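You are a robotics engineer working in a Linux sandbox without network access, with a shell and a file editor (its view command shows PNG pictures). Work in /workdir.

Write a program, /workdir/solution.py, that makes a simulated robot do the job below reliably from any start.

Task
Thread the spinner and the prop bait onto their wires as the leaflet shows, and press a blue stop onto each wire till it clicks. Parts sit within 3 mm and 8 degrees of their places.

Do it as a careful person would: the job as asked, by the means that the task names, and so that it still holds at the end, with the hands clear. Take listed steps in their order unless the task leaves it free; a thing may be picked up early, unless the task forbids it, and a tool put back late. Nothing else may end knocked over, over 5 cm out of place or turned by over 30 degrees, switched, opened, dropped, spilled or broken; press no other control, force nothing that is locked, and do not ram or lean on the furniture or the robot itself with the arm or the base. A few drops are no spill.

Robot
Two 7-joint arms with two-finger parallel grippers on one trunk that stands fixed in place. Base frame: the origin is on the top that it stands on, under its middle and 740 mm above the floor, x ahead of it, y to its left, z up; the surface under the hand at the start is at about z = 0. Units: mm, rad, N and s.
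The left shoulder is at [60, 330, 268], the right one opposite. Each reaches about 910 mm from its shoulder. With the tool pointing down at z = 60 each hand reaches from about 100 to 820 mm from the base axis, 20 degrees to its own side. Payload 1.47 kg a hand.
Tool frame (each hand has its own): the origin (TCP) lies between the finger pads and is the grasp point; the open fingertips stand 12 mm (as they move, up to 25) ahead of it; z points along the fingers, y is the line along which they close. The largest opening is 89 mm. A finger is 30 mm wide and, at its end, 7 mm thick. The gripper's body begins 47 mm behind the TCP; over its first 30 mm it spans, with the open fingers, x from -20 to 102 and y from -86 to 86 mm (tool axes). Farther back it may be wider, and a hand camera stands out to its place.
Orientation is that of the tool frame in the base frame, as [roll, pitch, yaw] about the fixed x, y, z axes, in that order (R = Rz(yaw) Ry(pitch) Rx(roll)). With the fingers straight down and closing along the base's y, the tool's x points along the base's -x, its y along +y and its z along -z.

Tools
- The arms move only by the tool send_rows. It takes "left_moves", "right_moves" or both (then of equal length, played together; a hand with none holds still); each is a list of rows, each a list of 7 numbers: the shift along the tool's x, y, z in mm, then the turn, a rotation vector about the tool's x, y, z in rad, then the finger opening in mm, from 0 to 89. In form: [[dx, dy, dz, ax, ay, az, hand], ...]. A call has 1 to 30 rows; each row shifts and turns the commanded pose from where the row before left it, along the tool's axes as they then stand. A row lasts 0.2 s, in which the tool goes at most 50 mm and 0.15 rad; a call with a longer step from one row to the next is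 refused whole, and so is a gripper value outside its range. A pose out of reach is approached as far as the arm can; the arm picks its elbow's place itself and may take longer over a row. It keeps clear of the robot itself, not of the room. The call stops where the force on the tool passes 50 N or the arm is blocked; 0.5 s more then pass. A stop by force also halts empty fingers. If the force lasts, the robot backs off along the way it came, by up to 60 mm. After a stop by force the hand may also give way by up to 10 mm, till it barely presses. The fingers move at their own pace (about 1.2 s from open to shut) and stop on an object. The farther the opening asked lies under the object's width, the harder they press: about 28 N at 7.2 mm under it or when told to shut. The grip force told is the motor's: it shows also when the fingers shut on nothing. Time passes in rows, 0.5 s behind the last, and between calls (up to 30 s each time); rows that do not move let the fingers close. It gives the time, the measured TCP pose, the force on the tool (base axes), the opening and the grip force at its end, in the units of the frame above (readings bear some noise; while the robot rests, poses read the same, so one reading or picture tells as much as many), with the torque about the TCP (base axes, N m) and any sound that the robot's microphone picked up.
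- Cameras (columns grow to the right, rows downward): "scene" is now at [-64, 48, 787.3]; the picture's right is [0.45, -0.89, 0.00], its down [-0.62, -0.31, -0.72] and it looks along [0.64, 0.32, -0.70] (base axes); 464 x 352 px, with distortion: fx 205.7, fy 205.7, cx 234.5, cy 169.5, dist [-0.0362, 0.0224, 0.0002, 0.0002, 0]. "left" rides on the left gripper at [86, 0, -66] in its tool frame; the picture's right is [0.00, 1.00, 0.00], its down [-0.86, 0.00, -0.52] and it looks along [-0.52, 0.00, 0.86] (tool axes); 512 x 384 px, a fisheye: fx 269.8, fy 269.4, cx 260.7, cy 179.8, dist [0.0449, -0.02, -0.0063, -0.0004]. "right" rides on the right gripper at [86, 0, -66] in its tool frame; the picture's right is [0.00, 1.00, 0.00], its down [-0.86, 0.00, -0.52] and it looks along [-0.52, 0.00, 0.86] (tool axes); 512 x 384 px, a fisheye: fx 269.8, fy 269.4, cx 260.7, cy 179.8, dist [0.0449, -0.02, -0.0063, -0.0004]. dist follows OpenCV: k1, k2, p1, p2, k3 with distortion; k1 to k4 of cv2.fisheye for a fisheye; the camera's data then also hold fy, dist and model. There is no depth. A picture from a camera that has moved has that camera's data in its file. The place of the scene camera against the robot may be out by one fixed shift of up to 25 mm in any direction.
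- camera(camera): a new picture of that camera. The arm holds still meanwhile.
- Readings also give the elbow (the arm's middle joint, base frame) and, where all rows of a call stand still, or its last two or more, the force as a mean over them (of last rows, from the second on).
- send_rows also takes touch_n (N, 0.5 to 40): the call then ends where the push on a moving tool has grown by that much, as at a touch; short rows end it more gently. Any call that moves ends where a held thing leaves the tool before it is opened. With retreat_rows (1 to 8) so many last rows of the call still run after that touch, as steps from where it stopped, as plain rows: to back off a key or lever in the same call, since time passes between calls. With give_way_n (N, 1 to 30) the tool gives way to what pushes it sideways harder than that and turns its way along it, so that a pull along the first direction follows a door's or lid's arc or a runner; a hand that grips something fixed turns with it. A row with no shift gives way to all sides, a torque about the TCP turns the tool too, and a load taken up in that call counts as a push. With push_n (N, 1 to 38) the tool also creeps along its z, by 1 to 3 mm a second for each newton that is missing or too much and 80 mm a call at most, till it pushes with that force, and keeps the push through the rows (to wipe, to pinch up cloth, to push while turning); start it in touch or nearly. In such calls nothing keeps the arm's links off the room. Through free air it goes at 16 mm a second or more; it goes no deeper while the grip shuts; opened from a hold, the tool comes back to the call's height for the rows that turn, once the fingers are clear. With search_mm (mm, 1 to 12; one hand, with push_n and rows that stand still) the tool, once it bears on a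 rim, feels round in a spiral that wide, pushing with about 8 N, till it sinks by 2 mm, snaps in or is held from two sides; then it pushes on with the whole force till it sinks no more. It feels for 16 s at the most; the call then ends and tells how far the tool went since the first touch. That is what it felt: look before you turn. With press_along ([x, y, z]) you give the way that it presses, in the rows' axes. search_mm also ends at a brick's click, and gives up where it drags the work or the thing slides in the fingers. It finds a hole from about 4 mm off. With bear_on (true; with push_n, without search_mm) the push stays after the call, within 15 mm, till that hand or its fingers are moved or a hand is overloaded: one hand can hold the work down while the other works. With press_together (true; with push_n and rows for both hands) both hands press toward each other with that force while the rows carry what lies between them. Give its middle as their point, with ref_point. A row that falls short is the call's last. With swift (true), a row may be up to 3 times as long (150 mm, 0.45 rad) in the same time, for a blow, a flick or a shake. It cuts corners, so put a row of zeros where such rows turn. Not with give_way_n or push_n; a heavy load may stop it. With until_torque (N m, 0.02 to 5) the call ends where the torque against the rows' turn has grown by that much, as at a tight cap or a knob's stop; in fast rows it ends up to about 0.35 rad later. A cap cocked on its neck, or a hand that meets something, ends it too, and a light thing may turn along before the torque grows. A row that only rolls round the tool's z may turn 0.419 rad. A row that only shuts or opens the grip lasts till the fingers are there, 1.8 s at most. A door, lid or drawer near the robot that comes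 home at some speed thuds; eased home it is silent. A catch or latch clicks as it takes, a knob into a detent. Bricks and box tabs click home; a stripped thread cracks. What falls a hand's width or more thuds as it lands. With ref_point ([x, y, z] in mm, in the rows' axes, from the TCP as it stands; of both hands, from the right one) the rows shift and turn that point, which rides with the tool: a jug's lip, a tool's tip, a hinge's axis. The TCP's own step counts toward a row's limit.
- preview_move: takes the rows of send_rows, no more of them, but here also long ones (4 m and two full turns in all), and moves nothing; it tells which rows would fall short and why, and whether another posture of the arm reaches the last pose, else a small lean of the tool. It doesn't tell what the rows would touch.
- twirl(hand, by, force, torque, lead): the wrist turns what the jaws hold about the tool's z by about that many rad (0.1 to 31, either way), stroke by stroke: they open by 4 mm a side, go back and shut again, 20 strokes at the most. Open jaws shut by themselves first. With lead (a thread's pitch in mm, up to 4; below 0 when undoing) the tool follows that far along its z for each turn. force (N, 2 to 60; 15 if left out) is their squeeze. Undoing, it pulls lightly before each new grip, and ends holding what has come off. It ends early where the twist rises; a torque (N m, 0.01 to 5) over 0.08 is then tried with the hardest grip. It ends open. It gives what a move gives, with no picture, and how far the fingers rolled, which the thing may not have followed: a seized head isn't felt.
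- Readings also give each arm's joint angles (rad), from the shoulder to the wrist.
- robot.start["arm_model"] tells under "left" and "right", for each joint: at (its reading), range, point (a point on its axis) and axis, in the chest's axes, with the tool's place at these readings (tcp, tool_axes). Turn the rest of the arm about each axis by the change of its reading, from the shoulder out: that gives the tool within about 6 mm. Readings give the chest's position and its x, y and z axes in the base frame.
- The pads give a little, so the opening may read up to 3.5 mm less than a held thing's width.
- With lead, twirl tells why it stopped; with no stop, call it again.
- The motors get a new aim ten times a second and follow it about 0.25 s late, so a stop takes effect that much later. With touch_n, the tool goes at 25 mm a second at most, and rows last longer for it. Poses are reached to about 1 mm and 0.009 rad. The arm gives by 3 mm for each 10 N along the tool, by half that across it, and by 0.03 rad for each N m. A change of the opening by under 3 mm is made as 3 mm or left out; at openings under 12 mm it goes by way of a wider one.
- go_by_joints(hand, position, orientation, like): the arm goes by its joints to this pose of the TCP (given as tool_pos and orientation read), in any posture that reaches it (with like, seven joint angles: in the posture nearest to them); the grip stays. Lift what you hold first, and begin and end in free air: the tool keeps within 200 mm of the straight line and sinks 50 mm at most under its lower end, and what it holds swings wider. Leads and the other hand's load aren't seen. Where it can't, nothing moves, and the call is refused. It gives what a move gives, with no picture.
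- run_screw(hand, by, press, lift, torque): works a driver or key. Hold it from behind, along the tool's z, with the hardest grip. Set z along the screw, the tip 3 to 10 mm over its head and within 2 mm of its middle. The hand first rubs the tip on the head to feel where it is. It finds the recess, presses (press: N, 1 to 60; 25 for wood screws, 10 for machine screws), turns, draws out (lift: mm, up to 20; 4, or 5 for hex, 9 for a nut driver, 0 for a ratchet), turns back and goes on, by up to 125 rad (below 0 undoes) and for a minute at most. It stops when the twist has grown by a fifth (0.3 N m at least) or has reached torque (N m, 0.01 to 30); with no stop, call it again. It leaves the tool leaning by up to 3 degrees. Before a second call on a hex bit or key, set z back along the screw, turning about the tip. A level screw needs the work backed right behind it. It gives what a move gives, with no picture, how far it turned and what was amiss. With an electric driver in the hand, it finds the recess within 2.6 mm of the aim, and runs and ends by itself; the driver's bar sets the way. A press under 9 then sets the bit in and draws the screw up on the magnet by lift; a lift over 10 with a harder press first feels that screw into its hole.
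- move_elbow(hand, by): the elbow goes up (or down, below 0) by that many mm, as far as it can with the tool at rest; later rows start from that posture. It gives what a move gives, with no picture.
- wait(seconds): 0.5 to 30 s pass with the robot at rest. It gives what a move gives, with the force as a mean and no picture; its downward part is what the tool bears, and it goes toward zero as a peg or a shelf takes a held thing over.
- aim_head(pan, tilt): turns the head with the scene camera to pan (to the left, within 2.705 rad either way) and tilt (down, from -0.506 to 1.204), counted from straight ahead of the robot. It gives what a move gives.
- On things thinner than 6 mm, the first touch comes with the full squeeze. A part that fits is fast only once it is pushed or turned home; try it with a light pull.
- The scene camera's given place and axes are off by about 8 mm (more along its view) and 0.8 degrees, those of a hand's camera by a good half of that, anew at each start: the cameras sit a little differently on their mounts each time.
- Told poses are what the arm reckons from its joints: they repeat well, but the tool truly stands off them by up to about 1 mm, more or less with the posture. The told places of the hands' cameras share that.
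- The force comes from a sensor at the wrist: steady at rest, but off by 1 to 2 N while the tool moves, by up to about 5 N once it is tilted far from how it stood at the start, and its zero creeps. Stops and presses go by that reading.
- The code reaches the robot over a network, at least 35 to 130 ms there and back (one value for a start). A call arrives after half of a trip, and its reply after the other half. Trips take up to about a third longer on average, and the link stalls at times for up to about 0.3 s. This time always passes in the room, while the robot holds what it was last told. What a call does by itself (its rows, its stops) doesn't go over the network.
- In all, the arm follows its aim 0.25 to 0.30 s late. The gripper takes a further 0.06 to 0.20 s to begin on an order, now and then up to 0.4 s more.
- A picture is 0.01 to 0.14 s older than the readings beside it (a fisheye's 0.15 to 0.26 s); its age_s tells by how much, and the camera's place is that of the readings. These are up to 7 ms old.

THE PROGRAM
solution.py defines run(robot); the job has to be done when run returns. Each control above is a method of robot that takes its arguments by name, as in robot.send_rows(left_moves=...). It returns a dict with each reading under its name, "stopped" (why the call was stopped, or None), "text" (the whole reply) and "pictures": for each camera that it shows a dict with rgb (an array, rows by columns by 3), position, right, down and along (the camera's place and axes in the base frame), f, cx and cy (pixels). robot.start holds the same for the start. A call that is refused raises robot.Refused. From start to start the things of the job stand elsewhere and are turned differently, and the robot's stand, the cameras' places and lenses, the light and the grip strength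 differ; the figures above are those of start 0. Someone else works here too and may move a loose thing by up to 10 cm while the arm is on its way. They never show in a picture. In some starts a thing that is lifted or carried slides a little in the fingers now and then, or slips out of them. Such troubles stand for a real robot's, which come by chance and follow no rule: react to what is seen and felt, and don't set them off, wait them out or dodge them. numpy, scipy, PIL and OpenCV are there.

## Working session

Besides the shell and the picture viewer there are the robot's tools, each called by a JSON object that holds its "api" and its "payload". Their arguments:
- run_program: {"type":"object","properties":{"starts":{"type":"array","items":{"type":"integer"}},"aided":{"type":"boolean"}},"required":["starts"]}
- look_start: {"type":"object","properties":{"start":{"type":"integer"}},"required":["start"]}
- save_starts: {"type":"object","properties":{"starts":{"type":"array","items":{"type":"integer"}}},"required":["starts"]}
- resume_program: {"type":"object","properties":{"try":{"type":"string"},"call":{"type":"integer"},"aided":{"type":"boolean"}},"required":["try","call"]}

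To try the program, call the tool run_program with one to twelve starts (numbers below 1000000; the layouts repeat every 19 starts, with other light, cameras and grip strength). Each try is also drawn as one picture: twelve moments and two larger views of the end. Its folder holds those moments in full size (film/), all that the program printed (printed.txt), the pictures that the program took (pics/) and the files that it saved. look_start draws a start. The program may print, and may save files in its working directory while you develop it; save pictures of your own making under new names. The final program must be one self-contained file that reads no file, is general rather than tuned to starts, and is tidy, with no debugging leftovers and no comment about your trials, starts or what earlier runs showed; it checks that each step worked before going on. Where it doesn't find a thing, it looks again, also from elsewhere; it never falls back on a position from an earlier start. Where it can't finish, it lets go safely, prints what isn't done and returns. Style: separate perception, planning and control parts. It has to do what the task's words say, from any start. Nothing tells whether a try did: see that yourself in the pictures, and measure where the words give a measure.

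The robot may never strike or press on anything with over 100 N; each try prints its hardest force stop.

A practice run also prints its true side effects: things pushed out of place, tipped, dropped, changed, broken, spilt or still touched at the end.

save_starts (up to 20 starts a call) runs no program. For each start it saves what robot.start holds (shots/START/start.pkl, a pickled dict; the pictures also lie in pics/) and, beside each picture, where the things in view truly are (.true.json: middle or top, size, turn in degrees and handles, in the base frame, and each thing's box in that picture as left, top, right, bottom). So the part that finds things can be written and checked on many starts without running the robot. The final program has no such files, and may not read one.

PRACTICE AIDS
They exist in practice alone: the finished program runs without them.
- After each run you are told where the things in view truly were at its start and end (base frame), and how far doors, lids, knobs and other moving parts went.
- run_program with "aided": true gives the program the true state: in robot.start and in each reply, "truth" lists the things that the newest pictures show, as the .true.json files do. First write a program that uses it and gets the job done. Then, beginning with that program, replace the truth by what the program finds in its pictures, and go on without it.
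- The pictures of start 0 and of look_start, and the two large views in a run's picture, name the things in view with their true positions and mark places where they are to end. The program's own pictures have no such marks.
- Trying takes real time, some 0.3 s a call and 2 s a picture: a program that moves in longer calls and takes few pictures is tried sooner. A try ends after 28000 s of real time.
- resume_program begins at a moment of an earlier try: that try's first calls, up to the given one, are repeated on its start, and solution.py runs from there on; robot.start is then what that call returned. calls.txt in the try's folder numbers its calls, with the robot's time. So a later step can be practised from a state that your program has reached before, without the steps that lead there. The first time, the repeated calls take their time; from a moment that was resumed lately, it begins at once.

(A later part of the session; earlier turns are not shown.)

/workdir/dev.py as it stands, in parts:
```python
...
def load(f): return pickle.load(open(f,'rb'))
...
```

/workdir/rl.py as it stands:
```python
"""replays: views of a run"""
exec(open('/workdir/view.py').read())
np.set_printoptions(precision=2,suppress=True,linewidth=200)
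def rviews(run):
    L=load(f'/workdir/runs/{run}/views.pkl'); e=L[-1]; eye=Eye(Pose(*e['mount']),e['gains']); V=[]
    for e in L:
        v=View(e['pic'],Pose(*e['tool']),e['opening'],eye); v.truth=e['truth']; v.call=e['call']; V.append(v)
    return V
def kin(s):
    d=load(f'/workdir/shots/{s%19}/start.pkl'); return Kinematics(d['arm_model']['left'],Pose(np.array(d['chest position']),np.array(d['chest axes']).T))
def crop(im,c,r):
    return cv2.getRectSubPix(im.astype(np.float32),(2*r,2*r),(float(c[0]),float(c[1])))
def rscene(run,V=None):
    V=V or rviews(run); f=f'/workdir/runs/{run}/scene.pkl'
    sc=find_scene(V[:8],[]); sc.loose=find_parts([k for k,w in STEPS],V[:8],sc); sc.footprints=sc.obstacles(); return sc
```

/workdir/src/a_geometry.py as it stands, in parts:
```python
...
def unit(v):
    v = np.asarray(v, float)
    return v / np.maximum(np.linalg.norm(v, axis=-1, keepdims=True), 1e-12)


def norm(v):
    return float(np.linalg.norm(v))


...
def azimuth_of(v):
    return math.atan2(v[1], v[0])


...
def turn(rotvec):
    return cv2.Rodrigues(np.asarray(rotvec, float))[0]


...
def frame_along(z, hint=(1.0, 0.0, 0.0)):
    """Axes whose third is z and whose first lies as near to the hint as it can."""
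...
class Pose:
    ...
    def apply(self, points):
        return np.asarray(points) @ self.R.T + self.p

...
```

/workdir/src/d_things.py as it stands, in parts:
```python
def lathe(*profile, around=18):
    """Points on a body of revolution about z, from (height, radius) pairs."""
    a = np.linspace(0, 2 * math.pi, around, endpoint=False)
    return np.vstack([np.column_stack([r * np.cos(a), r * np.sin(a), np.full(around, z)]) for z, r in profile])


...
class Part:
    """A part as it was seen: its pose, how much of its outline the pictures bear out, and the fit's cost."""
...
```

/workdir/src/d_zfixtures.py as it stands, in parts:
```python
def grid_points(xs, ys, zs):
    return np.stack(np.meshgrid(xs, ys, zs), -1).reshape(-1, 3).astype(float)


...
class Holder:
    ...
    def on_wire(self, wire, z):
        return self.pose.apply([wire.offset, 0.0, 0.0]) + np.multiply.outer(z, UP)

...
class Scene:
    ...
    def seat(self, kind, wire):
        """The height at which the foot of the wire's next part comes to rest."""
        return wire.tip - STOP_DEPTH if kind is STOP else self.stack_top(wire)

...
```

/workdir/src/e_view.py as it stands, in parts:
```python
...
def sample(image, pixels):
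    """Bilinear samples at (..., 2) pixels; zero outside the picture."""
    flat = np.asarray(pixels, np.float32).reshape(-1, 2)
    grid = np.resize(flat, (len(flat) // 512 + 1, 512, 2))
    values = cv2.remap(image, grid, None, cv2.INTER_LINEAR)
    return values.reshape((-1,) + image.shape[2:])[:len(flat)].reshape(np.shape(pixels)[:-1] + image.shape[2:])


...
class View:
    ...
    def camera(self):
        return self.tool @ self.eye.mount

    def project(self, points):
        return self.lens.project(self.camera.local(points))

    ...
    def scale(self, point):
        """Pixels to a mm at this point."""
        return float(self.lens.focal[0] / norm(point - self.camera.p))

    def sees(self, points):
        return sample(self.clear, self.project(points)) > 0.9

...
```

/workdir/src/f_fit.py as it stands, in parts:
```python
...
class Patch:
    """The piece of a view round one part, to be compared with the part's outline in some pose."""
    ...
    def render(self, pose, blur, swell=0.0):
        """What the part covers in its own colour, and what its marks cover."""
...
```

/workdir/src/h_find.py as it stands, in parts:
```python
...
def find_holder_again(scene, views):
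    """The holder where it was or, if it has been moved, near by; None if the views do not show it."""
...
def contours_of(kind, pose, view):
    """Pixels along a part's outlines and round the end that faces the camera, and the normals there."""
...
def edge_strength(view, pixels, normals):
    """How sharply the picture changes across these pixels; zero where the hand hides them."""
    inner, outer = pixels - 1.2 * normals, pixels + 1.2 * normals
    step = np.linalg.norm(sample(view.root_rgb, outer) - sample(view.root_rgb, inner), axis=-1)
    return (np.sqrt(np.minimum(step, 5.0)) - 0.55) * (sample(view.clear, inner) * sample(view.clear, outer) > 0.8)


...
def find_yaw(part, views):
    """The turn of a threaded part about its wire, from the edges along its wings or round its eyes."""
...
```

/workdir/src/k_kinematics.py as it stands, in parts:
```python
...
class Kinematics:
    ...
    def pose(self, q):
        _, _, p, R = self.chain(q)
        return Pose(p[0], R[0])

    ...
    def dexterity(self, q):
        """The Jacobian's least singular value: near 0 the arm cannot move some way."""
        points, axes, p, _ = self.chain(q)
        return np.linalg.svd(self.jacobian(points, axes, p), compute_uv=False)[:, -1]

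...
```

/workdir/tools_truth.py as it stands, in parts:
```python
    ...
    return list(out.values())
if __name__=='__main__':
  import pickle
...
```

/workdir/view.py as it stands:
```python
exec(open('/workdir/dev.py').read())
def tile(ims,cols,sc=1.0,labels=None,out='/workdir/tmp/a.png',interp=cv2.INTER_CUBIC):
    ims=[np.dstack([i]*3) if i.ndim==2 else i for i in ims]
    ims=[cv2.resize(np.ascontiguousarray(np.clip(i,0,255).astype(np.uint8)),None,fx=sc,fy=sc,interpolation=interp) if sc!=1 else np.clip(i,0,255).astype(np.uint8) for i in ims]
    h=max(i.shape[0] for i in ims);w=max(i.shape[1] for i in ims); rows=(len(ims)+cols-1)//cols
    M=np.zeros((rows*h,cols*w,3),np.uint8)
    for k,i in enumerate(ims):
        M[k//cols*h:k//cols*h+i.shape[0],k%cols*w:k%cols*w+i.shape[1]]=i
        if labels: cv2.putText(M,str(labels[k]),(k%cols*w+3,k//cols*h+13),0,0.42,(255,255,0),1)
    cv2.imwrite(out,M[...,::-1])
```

```bash
cd /workdir; cat > tmp/ref.py <<'EOF'
exec(open('/workdir/rl.py').read()); np.set_printoptions(precision=2)
import re
ok=[];bad=[]
for run in sorted(glob.glob('runs/021_*')):
    s=int(run.split('start')[1]); K=kin(s)
    for n,k,r in load(run+'/calls.pkl'):
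        if n=='go_by_joints': q=np.array(k['like']); ok.append((K.dexterity(q[None])[0],np.abs(q-r['left_joint angles']).max(),*q))
    for l in open(run+'/dbg.txt'):
        if '] refused' in l:
            v=[np.array(x.split(),float) for x in re.findall(r'\[([^\]]*)\]',l)[1:]]
            bad.append((K.dexterity(v[1][None])[0],K.dexterity(v[2][None])[0],*v[1]))
ok=np.array(ok); bad=np.array(bad)
print(len(ok)); print(ok[np.argsort(ok[:,0])][:25]); print(np.percentile(ok[:,0],[1,5,10,25,50])); print(bad[np.argsort(-bad[:,0])][:14]); print(ok[np.argsort(-ok[:,1])][:6])
EOF
python tmp/ref.py
```

```text
1539
[[ 0.    0.12 -0.01  1.03 -0.16  0.39 -0.03  1.66 -0.02]
 [ 0.01  0.08 -0.15  1.    0.1   0.43 -0.03  1.62 -0.53]
 [ 0.01  0.08 -0.69 -0.04  0.6   1.67 -2.12 -0.26  2.32]
 [ 0.03  0.04 -0.32 -0.72  0.49  2.41 -1.64 -0.23 -0.2 ]
 [ 0.03  0.03 -0.47 -0.71  0.39  2.47 -1.53 -0.27 -2.41]
 [ 0.03  0.12 -0.65 -0.75  0.55  2.43 -1.53 -0.28  1.21]
 [ 0.04  0.1  -0.18  0.39  0.71  1.69  1.39 -0.32 -1.08]
 [ 0.04  0.06 -1.59 -0.26  1.26  1.43 -1.69 -0.34  2.28]
 [ 0.04  0.04  0.03  0.97  0.04  0.52 -0.44  1.62  0.56]
 [ 0.05  0.01 -1.99 -0.43  1.14  0.98 -1.47 -0.5   2.66]
 [ 0.05  0.03  0.04 -0.69 -0.25  2.83 -1.75 -0.05  1.42]
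 [ 0.06  0.03  0.03 -0.13 -0.03  2.26 -1.07 -0.06  1.  ]
 [ 0.06  0.13 -2.17 -0.46  1.22  0.93 -1.17 -0.48  2.49]
 [ 0.06  0.07 -0.64 -0.09  0.52  1.97  2.08 -0.33 -2.06]
 [ 0.06  0.01 -0.23  0.21 -0.06  1.97 -1.41 -0.38  1.29]
 [ 0.06  0.02  1.1  -0.02 -0.79  1.95 -1.46 -0.05 -0.54]
 [ 0.06  0.04 -0.18 -0.52 -0.09  2.74 -1.37 -0.03  1.16]
 [ 0.07  0.03 -0.15 -0.12 -0.22  2.12 -0.98 -0.04  0.95]
 [ 0.07  0.07 -0.25 -0.39  0.11  2.54 -1.96 -0.06  1.8 ]
 [ 0.07  0.12  0.07 -0.06 -0.33  2.2  -1.58 -0.4   1.25]
 [ 0.08  0.16 -0.52 -0.03  0.    2.35 -0.    0.02  0.  ]
 [ 0.08  0.22 -0.1   0.02  0.11  2.11  1.48 -0.   -1.47]
 [ 0.08  0.05 -0.05  0.13  0.55  1.99  1.53 -0.42 -1.6 ]
 [ 0.08  0.02 -0.16  0.36 -0.25  1.73 -1.68 -0.45  1.43]
 [ 0.08  0.03  0.81 -0.96 -0.57  2.66  1.76 -0.32  2.3 ]]
[0.06 0.14 0.2  0.27 0.32]
[[ 0.14  0.09  0.8  -0.9  -0.6   2.7   1.1  -0.1   2.1 ]
 [ 0.12  0.02 -0.5  -0.    0.5   1.9  -1.6   0.1   1.9 ]
 [ 0.11  0.05 -1.   -0.1   0.8   1.8  -1.4   0.1   1.9 ]
 [ 0.11  0.11 -0.1  -0.1   0.2   2.2   1.2   0.1  -1.3 ]
 [ 0.11  0.05 -0.4  -0.2   0.3   2.2   1.6   0.1  -1.7 ]
 [ 0.1   0.08 -0.1   0.2  -0.4   1.8  -1.5  -0.5   1.2 ]
 [ 0.08  0.1  -0.5  -0.1   0.5   1.9  -1.7  -0.    1.9 ]
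 [ 0.08  0.08 -0.5  -0.1   0.4   2.1  -1.5   0.    1.7 ]
 [ 0.07  0.13 -0.5  -0.1   0.4   2.3   1.6  -0.   -1.7 ]
 [ 0.07  0.18 -0.3  -0.1   0.1   2.3  -1.6  -0.    1.6 ]
 [ 0.07  0.17 -0.3   0.1  -0.3   2.1  -1.4  -0.4   1.2 ]
 [ 0.07  0.18  0.3   0.2  -0.3   2.    1.6  -0.4  -1.2 ]
 [ 0.07  0.24 -0.2   0.1  -0.3   2.   -1.3  -0.4   1.1 ]
 [ 0.05  0.05 -1.4  -0.3   0.9   1.4  -1.3  -0.2   2.3 ]]
[[ 0.37  0.47  0.15 -0.47 -0.08  2.56 -0.4   0.57  0.45]
 [ 0.12  0.43 -0.15 -0.01 -0.08  2.49 -0.88 -0.5   0.6 ]
 [ 0.27  0.42  0.15 -0.02  0.11  2.18 -1.03  0.5   1.43]
 [ 0.24  0.32  0.14 -0.01 -0.61  2.17  0.78  0.48 -0.55]
 [ 0.22  0.3   0.11  0.01 -0.63  2.14 -2.1  -0.74  1.5 ]
 [ 0.33  0.24  0.07 -0.04 -0.51  2.13  0.58  0.7   0.06]]
```

```bash
cd /workdir; grep -nE "^\[(70[3-9]|7[1-6][0-9])\] view" runs/021_start12/dbg.txt | awk '{printf "%s:%s ",$1,$3}'; cat > tmp/t7.py <<'EOF'
exec(open('/workdir/rl.py').read())
V=rviews(sys.argv[1]); c=np.array(eval(sys.argv[4]),float); ims=[];lab=[]
for i in range(int(sys.argv[2]),int(sys.argv[3])+1):
    v=V[i]; ims.append(crop(v.raw,v.project(c),32)); d=unit(v.camera.p-c); lab.append(f"{i} az{math.degrees(azimuth_of(d)):.0f} el{math.degrees(math.asin(d[2])):.0f} s{v.scale(c):.1f}")
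tile(ims,5,4,lab)
EOF
```

```text
440:[710]:126 441:[716]:127 442:[724]:128 443:[732]:129 444:[737]:130 445:[742]:131 449:[749]:132 450:[751]:133 455:[757]:134 458:[767]:135 459:[769]:136 
```

```bash
cd /workdir; python tmp/t7.py 021_start12 126 133 "[327,220,6]"
```

```text
(no output)
```

View /workdir/tmp/a.png

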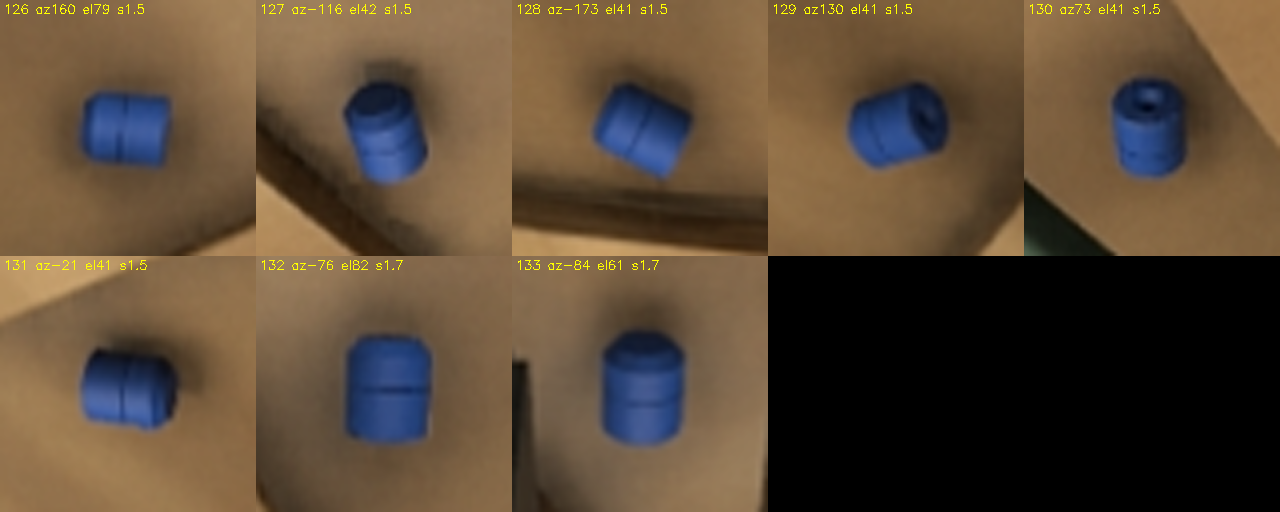

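```bash
cd /workdir; cat > tmp/t8.py <<'EOF'
exec(open('/workdir/rl.py').read()); np.set_printoptions(precision=2)
import re
def bore_contrast(view,pose,z):
    offs=grid_points((-.8,0,.8),(-.8,0,.8),[0])
    def light(r): return np.log(sample(view.rgb[...,2],view.project(pose.apply(offs[:,None]+lathe((z,r),around=12))))+4)
    ring=np.percentile(light(3.3),30,axis=1); 
    return (ring-light(0.9).mean(1)).max()
for run in sys.argv[1:]:
    V=rviews(run); last=None
    for l in open(f'runs/{run}/dbg.txt'):
        m=re.match(r'\[\d+\] view (\d+)',l)
        if m: last=int(m.group(1))
        m=re.match(r'\[(\d+)\] again stop \[(.*?)\] \[(.*?)\] (\S+) \S+ (\d+)',l)
        if m and float(m.group(4))>0.85:
            c=np.array(m.group(2).split(),float); a=unit(np.array(m.group(3).split(),float)); n=int(m.group(5))
            R=frame_along(a); pose=Pose(c-R@STOP.middle,R); out={0:[],14:[]}
            for v in V[last-n+1:last+1]:
                for z,sg in((0,-1),(14,1)):
                    f=sg*a@unit(v.camera.p-c)
                    if f>0.35 and v.sees(c): out[z].append(f"{bore_contrast(v,pose,z):.2f}@{f:.1f}")
            print(run[4:],m.group(1),a.round(1),'foot',' '.join(out[0][:5]),'| top',' '.join(out[14][:5]))
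EOF
python tmp/t8.py 021_start0 021_start1 021_start4 021_start6 021_start12 | awk '!s[$1 $3 $4 $5 $7 $8]++' | cut -c1-170
```

```text
start0 693 [-0. -0.  1.] foot  | top -0.04@1.0 -0.03@1.0
start0 750 [ 0. -0.  1.] foot  | top -0.11@1.0 -0.11@1.0
start0 765 [-0.  0.  1.] foot  | top -0.06@1.0 -0.03@1.0
start1 528 [-0. -0.  1.] foot  | top -0.03@1.0 -0.02@1.0
start1 620 [-0.7  0.7 -0. ] foot  | top 
start1 633 [-0.7  0.7  0. ] foot  | top -0.06@0.5 -0.07@0.6
start1 799 [-1.  -0.3  0. ] foot 0.46@0.8 | top 0.02@0.7 -0.12@0.7
start1 872 [-1.   0.2 -0. ] foot  | top 0.06@0.7
start4 725 [-0. -0.  1.] foot  | top -0.02@1.0 -0.01@1.0
start4 781 [0. 0. 1.] foot  | top -0.04@1.0 -0.01@1.0
start6 747 [-0.  0.  1.] foot  | top -0.06@1.0 -0.03@1.0
start6 799 [-0. -0.  1.] foot  | top -0.04@1.0 -0.03@1.0
start12 652 [-0.  0.  1.] foot  | top -0.04@1.0 -0.02@1.0
start12 742 [-0.1  1.   0.1] foot -0.07@0.6 | top 0.26@0.7 0.19@0.8
start12 751 [ 0. -1. -0.] foot 0.28@0.6 0.20@0.7 | top -0.05@0.7 -0.01@0.5
start12 810 [ 0.  0. -1.] foot 0.76@1.0 0.59@1.0 | top 
start12 862 [ 0. -0. -1.] foot 0.76@1.0 0.60@1.0 0.70@1.0 0.52@0.7 0.41@0.7 | top 
start12 908 [ 0. -0. -1.] foot 0.66@1.0 0.55@0.7 0.38@0.7 0.29@0.6 0.36@0.7 | top 
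start12 975 [-0.8 -0.5 -0. ] foot 0.44@0.7 | top -0.05@0.7 -0.14@0.6
start12 1023 [-0.7 -0.8 -0. ] foot 0.31@0.7 | top 0.09@0.4 -0.04@0.7 -0.11@0.4
start12 1034 [-0.7 -0.7 -0. ] foot 0.29@0.7 | top -0.07@0.7 -0.17@0.5 0.05@0.6
start12 1171 [ 0.9  0.3 -0. ] foot 0.52@0.7 0.31@0.7 | top -0.07@0.8
start12 1178 [ 1.   0.3 -0. ] foot 0.54@0.7 0.30@0.7 | top -0.01@0.8 -0.01@0.6
start12 1460 [ 0.  0. -1.] foot 0.67@1.0 0.67@1.0 | top 
start12 1494 [ 0.  0. -1.] foot 0.65@1.0 0.70@1.0 0.69@1.0 0.55@0.7 0.39@0.7 | top 
start12 1502 [ 0.  0. -1.] foot 0.66@1.0 0.69@1.0 0.69@1.0 0.54@0.7 0.39@0.7 | top 
start12 1509 [ 0.  0. -1.] foot 0.68@1.0 0.66@1.0 0.69@1.0 0.55@0.7 0.39@0.7 | top 
start12 1554 [ 0. -0. -1.] foot 0.78@1.0 0.41@0.7 0.25@0.6 0.36@0.7 0.41@0.7 | top 
start12 1563 [ 0. -0. -1.] foot 0.79@1.0 0.44@0.7 0.28@0.6 0.37@0.7 0.41@0.7 | top 
start12 1612 [0.9 0.4 0.1] foot -0.08@0.6 -0.06@0.6 | top 0.26@0.8
start12 1750 [ 0.8 -0.7  0. ] foot -0.08@0.6 -0.01@0.7 | top 0.67@0.7
start12 1757 [ 0.8 -0.6  0. ] foot -0.09@0.6 -0.01@0.7 | top 0.68@0.8 0.54@0.6
start12 1898 [0.9 0.4 0.1] foot -0.07@0.6 -0.03@0.6 | top 0.27@0.8
start12 1905 [-0.9 -0.3  0. ] foot 0.47@0.8 0.15@0.6 | top -0.04@0.7 -0.06@0.7
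start12 1915 [-0.9 -0.3  0. ] foot 0.46@0.8 0.16@0.6 | top -0.05@0.7 -0.06@0.7 -0.04@0.6
```

```bash
cd /workdir; cat > tmp/t9.py <<'EOF'
exec(open('/workdir/rl.py').read()); np.set_printoptions(precision=2)
import re
KN={k.name:k for k in KINDS}; WN={w.name:w for w in WIRES}
def cases(run):
    V=rviews(run); sc=rscene(run,V); last=None; out=[]; pre=None
    for l in open(f'runs/{run}/dbg.txt'):
        m=re.match(r'\[\d+\] view (\d+)',l)
        if m: last=int(m.group(1))
        m=re.match(r'\[\d+\] ===== (.*) (spinner|prop bait) ',l)
        if m: kind,wire=KN[m.group(1)],WN[m.group(2)]; done=False
        if '] enter ' in l: pre=last
        m=re.match(r'\[\d+\] on wire .* (-?\d+)',l)
        if m:
            part=Part(kind,Pose(np.array([wire.offset,0,sc.seat(kind,wire) if not done else sc.stacks[wire][-1].pose.p[2]]),turn(UP*(math.radians(int(m.group(1)))-sc.holder.yaw))))
            if done: sc.stacks[wire].pop()
            h=find_holder_again(sc,V[last-1:last+1]); sc.holder=h or sc.holder
            s2=replace(sc,stacks={w:list(x) for w,x in sc.stacks.items()})
            if not done: out.append((kind,wire,s2,V[pre-1:pre+1],0))
            out.append((kind,wire,s2,V[last-1:last+1],1))
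            sc.stacks[wire].append(part); done=True
    return out
if __name__=='__main__':
    ims=[];lab=[]
    for kind,wire,sc,vs,y in cases(sys.argv[1]):
        if kind.colour=='plain' or kind is STOP:
            for v in vs:
                pose=Pose(sc.holder.on_wire(wire,sc.seat(kind,wire)),sc.holder.pose.R); c=v.project(pose.apply(kind.middle)); ims.append(crop(v.raw,c,40)); lab.append(f"{kind.name[:5]} {y}")
    tile(ims,8,2.2,lab)
EOF
python tmp/t9.py 021_start4
```

```text
(no output)
```

View /workdir/tmp/a.png

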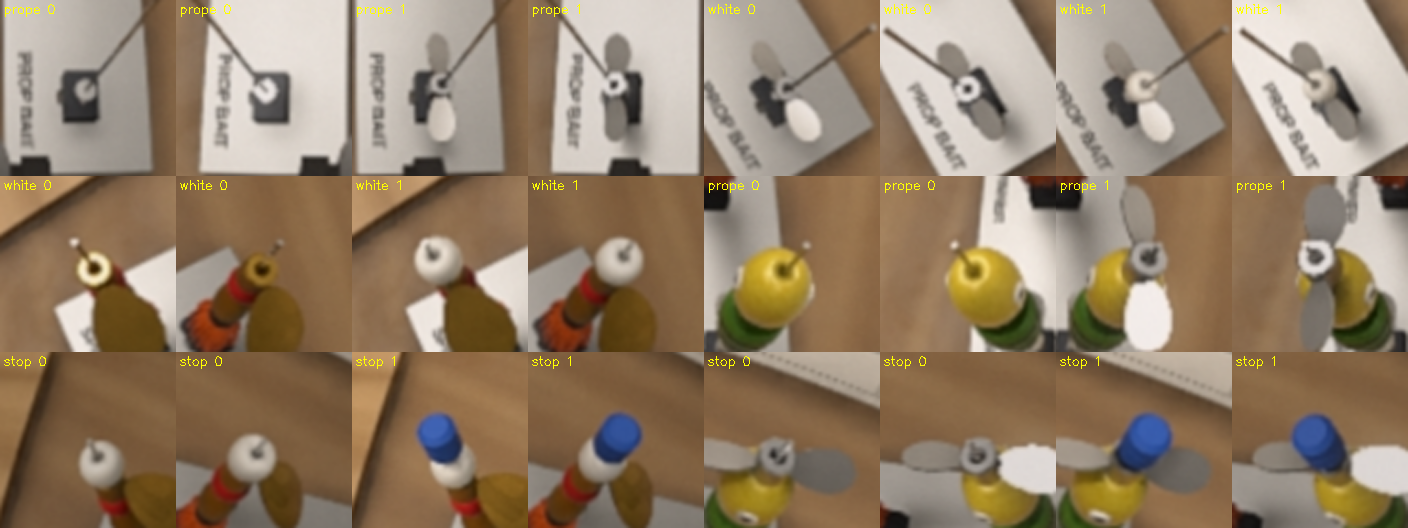

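```bash
cd /workdir; cat > tmp/t10.py <<'EOF'
__name__='x'; exec(open('/workdir/tmp/t9.py').read())
import collections
def feats(kind,wire,sc,vs):
    part=Part(kind,Pose(sc.holder.on_wire(wire,sc.seat(kind,wire)),sc.holder.pose.R))
    if kind.yaw_period: part=Part(kind,Pose(part.pose.p,turn(UP*find_yaw(part,vs))))
    fill=[];edge=[];dark=[]
    for v in vs:
        P=Patch(v,kind,part.middle); body=P.render(part.pose,P.blur)[0]>0.9
        fill+=list(P.colour[body]); 
        px,n=contours_of(kind,part.pose,v); e=edge_strength(v,px,n); edge+=list(e[e!=0])
        dark+=list(sample(v.light,P.pixels[body])-np.median(v.light[40:200,100:-100]))
    return np.mean(fill),np.mean(edge),np.percentile(dark,25)
D=collections.defaultdict(list)
for run in ['021_start0','021_start1','021_start4','021_start6','021_start12']:
    for kind,wire,sc,vs,y in cases(run):
        D[(kind.name,round(sc.seat(kind,wire)),y)].append(feats(kind,wire,sc,vs))
for k in sorted(D):
    a=np.array(D[k]); print(k,len(a),'fill',a[:,0].min().round(2),a[:,0].max().round(2),'edge',a[:,1].min().round(2),a[:,1].max().round(2),'dark',a[:,2].min().round(2),a[:,2].max().round(2))
EOF
python tmp/t10.py
```

```text
numpy/_core/fromnumeric.py:3860: RuntimeWarning: Mean of empty slice.
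  return _methods._mean(a, axis=axis, dtype=dtype,
numpy/_core/_methods.py:144: RuntimeWarning: invalid value encountered in scalar divide
  ret = ret.dtype.type(ret / rcount)
Traceback (most recent call last):
  File "/workdir/tmp/t10.py", line 16, in <module>
    D[(kind.name,round(sc.seat(kind,wire)),y)].append(feats(kind,wire,sc,vs))
                                                      ~~~~~^^^^^^^^^^^^^^^^^
  File "/workdir/tmp/t10.py", line 12, in feats
    return np.mean(fill),np.mean(edge),np.percentile(dark,25)
                                       ~~~~~~~~~~~~~^^^^^^^^^
IndexError: index -1 is out of bounds for axis 0 with size 0
```

```bash
cd /workdir; python - <<'EOF'
s=open('tmp/t10.py').read()
s=s.replace("    return np.mean(fill)","    if len(fill)<10: print('hidden',kind.name); return (np.nan,)*3\n    return np.mean(fill)").replace("a=np.array(D[k]);","a=np.array(D[k]); a=a[~np.isnan(a[:,0])];")
open('tmp/t10.py','w').write(s)
EOF
python tmp/t10.py 2>&1 | tail -32
```

```text
hidden white bead
('bullet weight', 82, 0) 5 fill 0.0 0.0 edge 0.56 0.71 dark -0.84 -0.61
('bullet weight', 82, 1) 5 fill 0.8 0.99 edge 1.14 1.35 dark -0.81 -0.68
('head', 128, 0) 5 fill 0.0 0.0 edge 0.11 0.32 dark -0.46 -0.31
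('head', 128, 1) 11 fill 0.95 0.98 edge 0.87 1.18 dark -0.29 -0.05
('propeller', 40, 0) 5 fill 1.0 1.0 edge 0.59 0.84 dark -0.18 0.16
('propeller', 40, 1) 5 fill 1.0 1.0 edge 0.92 1.28 dark -0.15 0.09
('propeller', 153, 0) 5 fill 0.02 0.26 edge 0.33 0.41 dark -0.24 -0.18
('propeller', 153, 1) 5 fill 0.95 0.98 edge 1.07 1.16 dark -0.12 0.01
('red bead', 109, 0) 5 fill 0.0 0.0 edge 0.33 0.6 dark -0.37 -0.11
('red bead', 109, 1) 5 fill 0.99 1.0 edge 0.93 1.31 dark -0.62 -0.47
('red bead', 114, 0) 5 fill 0.0 0.0 edge 0.47 0.67 dark -0.55 -0.42
('red bead', 114, 1) 5 fill 0.95 0.99 edge 1.04 1.29 dark -0.72 -0.52
('skirt', 40, 0) 5 fill 0.0 0.0 edge 0.35 0.47 dark -0.74 -0.6
('skirt', 40, 1) 5 fill 0.78 0.86 edge 1.24 1.42 dark -0.66 -0.55
('spinner blade', 123, 0) 5 fill 0.0 0.12 edge 0.43 0.67 dark -0.66 -0.06
('spinner blade', 123, 1) 11 fill 0.75 0.98 edge 0.69 1.21 dark -0.78 -0.4
('stop', 155, 0) 5 fill 0.0 0.0 edge 0.09 0.38 dark -0.2 -0.06
('stop', 155, 1) 5 fill 0.98 0.99 edge 1.11 1.25 dark -0.56 -0.38
('stop', 169, 0) 3 fill 0.0 0.01 edge 0.14 0.53 dark -0.31 -0.11
('stop', 169, 1) 3 fill 0.98 1.0 edge 1.01 1.17 dark -0.61 -0.46
('striped body', 66, 0) 5 fill 0.0 0.0 edge 0.11 0.44 dark -0.38 0.2
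('striped body', 66, 1) 5 fill 0.96 0.98 edge 0.87 1.2 dark -0.86 -0.52
('white bead', 52, 0) 5 fill 1.0 1.0 edge 0.15 0.75 dark -0.15 0.11
('white bead', 52, 1) 4 fill 1.0 1.0 edge 0.94 1.13 dark 0.16 0.36
('white bead', 135, 0) 5 fill 0.0 0.16 edge 0.27 0.58 dark -0.39 -0.19
('white bead', 135, 1) 5 fill 0.93 1.0 edge 1.03 1.18 dark 0.15 0.25
```

```bash
cd /workdir; python - <<'EOF'
s=open('tmp/t10.py').read()
s=s.replace("px,n=contours_of(kind,part.pose,v); e=edge_strength(v,px,n); edge+=list(e[e!=0])","""shapes=kind.pieces[1:] or kind.pieces
        for shape in shapes:
            hull = cv2.convexHull(v.project(part.pose.apply(shape)).astype(np.float32))[:, 0]; px=[];n=[]
            for a, b in zip(hull, np.roll(hull, -1, 0)):
                count = max(1, round(norm(b - a)))
                px.append(a + np.outer(np.arange(count) + 0.5, b - a) / count); n.append(np.tile(unit(b - a)[::-1] * [1, -1], (count, 1)))
            px=np.vstack(px); n=np.vstack(n); e=edge_strength(v,px,n); edge+=list(e[e!=0])""")
s=s.replace("np.mean(edge),np.percentile(dark,25)","np.percentile(edge,30),np.mean(edge)")
s=s.replace("for kind,wire,sc,vs,y in cases(run):\n","for kind,wire,sc,vs,y in cases(run):\n      if kind.colour=='plain':\n")
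s=s.replace("a[:,1].min().round(2),a[:,1].max().round(2)","np.sort(a[:,1])").replace("a[:,2].min().round(2),a[:,2].max().round(2)","np.sort(a[:,2])")
open('tmp/t10b.py','w').write(s)
EOF
python tmp/t10b.py 2>&1 | tail -32
```

```text
hidden white bead
('propeller', 40, 0) 5 fill 1.0 1.0 edge [-0.26 -0.25 -0.22 -0.21 -0.06] dark [0.3  0.32 0.35 0.37 0.39]
('propeller', 40, 1) 5 fill 1.0 1.0 edge [0.34 0.6  0.72 0.89 1.  ] dark [0.87 0.95 1.08 1.18 1.26]
('propeller', 153, 0) 5 fill 0.02 0.26 edge [-0.1  -0.08 -0.04 -0.02 -0.  ] dark [0.31 0.31 0.32 0.35 0.36]
('propeller', 153, 1) 5 fill 0.95 0.98 edge [0.54 0.55 0.6  0.63 0.68] dark [0.9  0.93 0.97 0.99 1.02]
('white bead', 52, 0) 5 fill 1.0 1.0 edge [-0.14 -0.09 -0.08  0.07  0.15] dark [0.12 0.44 0.47 0.61 0.67]
('white bead', 52, 1) 4 fill 1.0 1.0 edge [0.77 0.9  0.96 1.13] dark [1.   1.09 1.13 1.35]
('white bead', 135, 0) 5 fill 0.0 0.16 edge [-0.16 -0.15 -0.1  -0.04  0.14] dark [0.33 0.4  0.52 0.59 0.63]
('white bead', 135, 1) 5 fill 0.93 1.0 edge [0.9  1.02 1.12 1.14 1.45] dark [1.14 1.19 1.29 1.29 1.36]
```

```bash
cd /workdir; grep -h "posture drift" runs/021_start*/dbg.txt | python -c "
import sys,re,numpy as np
R=[]
for l in sys.stdin:
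    v=re.findall(r'\[([^\]]*)\]',l); R.append((np.abs(np.array(eval(v[1]))).max(),float(v[2]),v[1]))
a=np.array([r[:2] for r in R]); print(len(a),np.percentile(a[:,0],[50,75,90,97]),np.sort(a[:,1])[:15])
for r in sorted(R)[-8:]: print(r)
"; sed -n '/^\[149/,/^\[156[0-9]/p' runs/021_start12/dbg.txt | grep -vE "view|support|settled" | cut -c1-140 | tail -22;  grep -E "^\[(855|862|870|877)\] posture" runs/021_start12/dbg.txt
```

```text
103 [0.03   0.05   0.118  0.3682] [26.9 40.  40.  40.  40.  40.  40.  40.  40.  40.  40.  40.  40.  40.
 40. ]
(np.float64(0.23), 40.0, '0.2, 0.0, -0.23, -0.0, -0.11, 0.0, 0.13')
(np.float64(0.25), 40.0, '0.23, 0.03, -0.25, -0.01, 0.02, -0.03, -0.07')
(np.float64(0.27), 40.0, '0.02, 0.0, -0.11, -0.04, 0.18, -0.01, -0.27')
(np.float64(0.34), 40.0, '0.31, 0.02, -0.34, -0.02, 0.03, -0.11, 0.06')
(np.float64(0.37), 40.0, '0.37, -0.0, -0.37, 0.0, 0.0, 0.01, -0.01')
(np.float64(0.45), 40.0, '0.02, -0.1, -0.44, -0.2, -0.45, -0.32, 0.05')
(np.float64(0.91), 40.0, '0.83, 0.54, -0.91, -0.11, 0.17, -0.42, -0.57')
(np.float64(1.19), 40.0, '1.06, 0.46, -1.19, -0.05, -0.04, -0.28, -0.34')
[1494] again stop [452.4 311.6   8. ] [ 0.  0. -1.] 0.9 [0.9] 7
[1494] grasp [452.4 311.6   7. ] az 31 lean 12 Lt 168 pad [-11.9   0.   21.8] z 7 SHIFT op 26.1 [ 0.1 -0.4 -0.   2.4 -0.2  1.   0.7]
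[1502] posture drift [-0.07, 0.0, 0.07, -0.0, -0.0, -0.0, 0.0] [40.]
[1502] again stop [452.3 311.5   8.1] [ 0.  0. -1.] 0.93 [0.9] 9
[1502] grasp [452.3 311.5   7. ] az 39 lean 0 Lt 180 pad [-11.9   0.   21.8] z 7 SHIFT op 26.1 [-0.  -0.3  0.1  2.2  0.   1.2  0.7]
[1509] posture drift [-0.01, -0.0, 0.01, 0.0, -0.01, -0.0, 0.01] [40.]
[1509] again stop [452.2 311.4   8.1] [ 0.  0. -1.] 0.96 [0.91] 11
[1513] closed 12.0 [ 0.2 -0.3  0.5]
[1515] in hand -0.6 score 155 next 62
[1520] set down [541.5 468.6   7.9] [-0.1 -0.  -1. ]
[1522] no grasp [541.5 468.6   7.9] [-0.1 -0.  -1. ]
[1554] again stop [541.3 468.4   7.9] [ 0. -0. -1.] 1.03 [0.88] 5
[1554] grasp [541.3 468.4   7. ] az 17 lean 60 Lt 120 pad [-11.1   0.   21. ] z 7 SHIFT op 26.1 [-0.3 -0.3  0.   2.8  0.1 -0.4 -0.1]
[855] posture drift [-0.01, 0.0, 0.01, -0.0, 0.01, -0.01, 0.0] [40.]
[862] posture drift [-0.04, -0.0, 0.05, -0.0, 0.0, -0.01, 0.0] [40.]
[870] posture drift [1.06, 0.46, -1.19, -0.05, -0.04, -0.28, -0.34] [40.]
[877] posture drift [-0.05, 0.01, 0.05, -0.0, 0.01, 0.01, -0.01] [40.]
```

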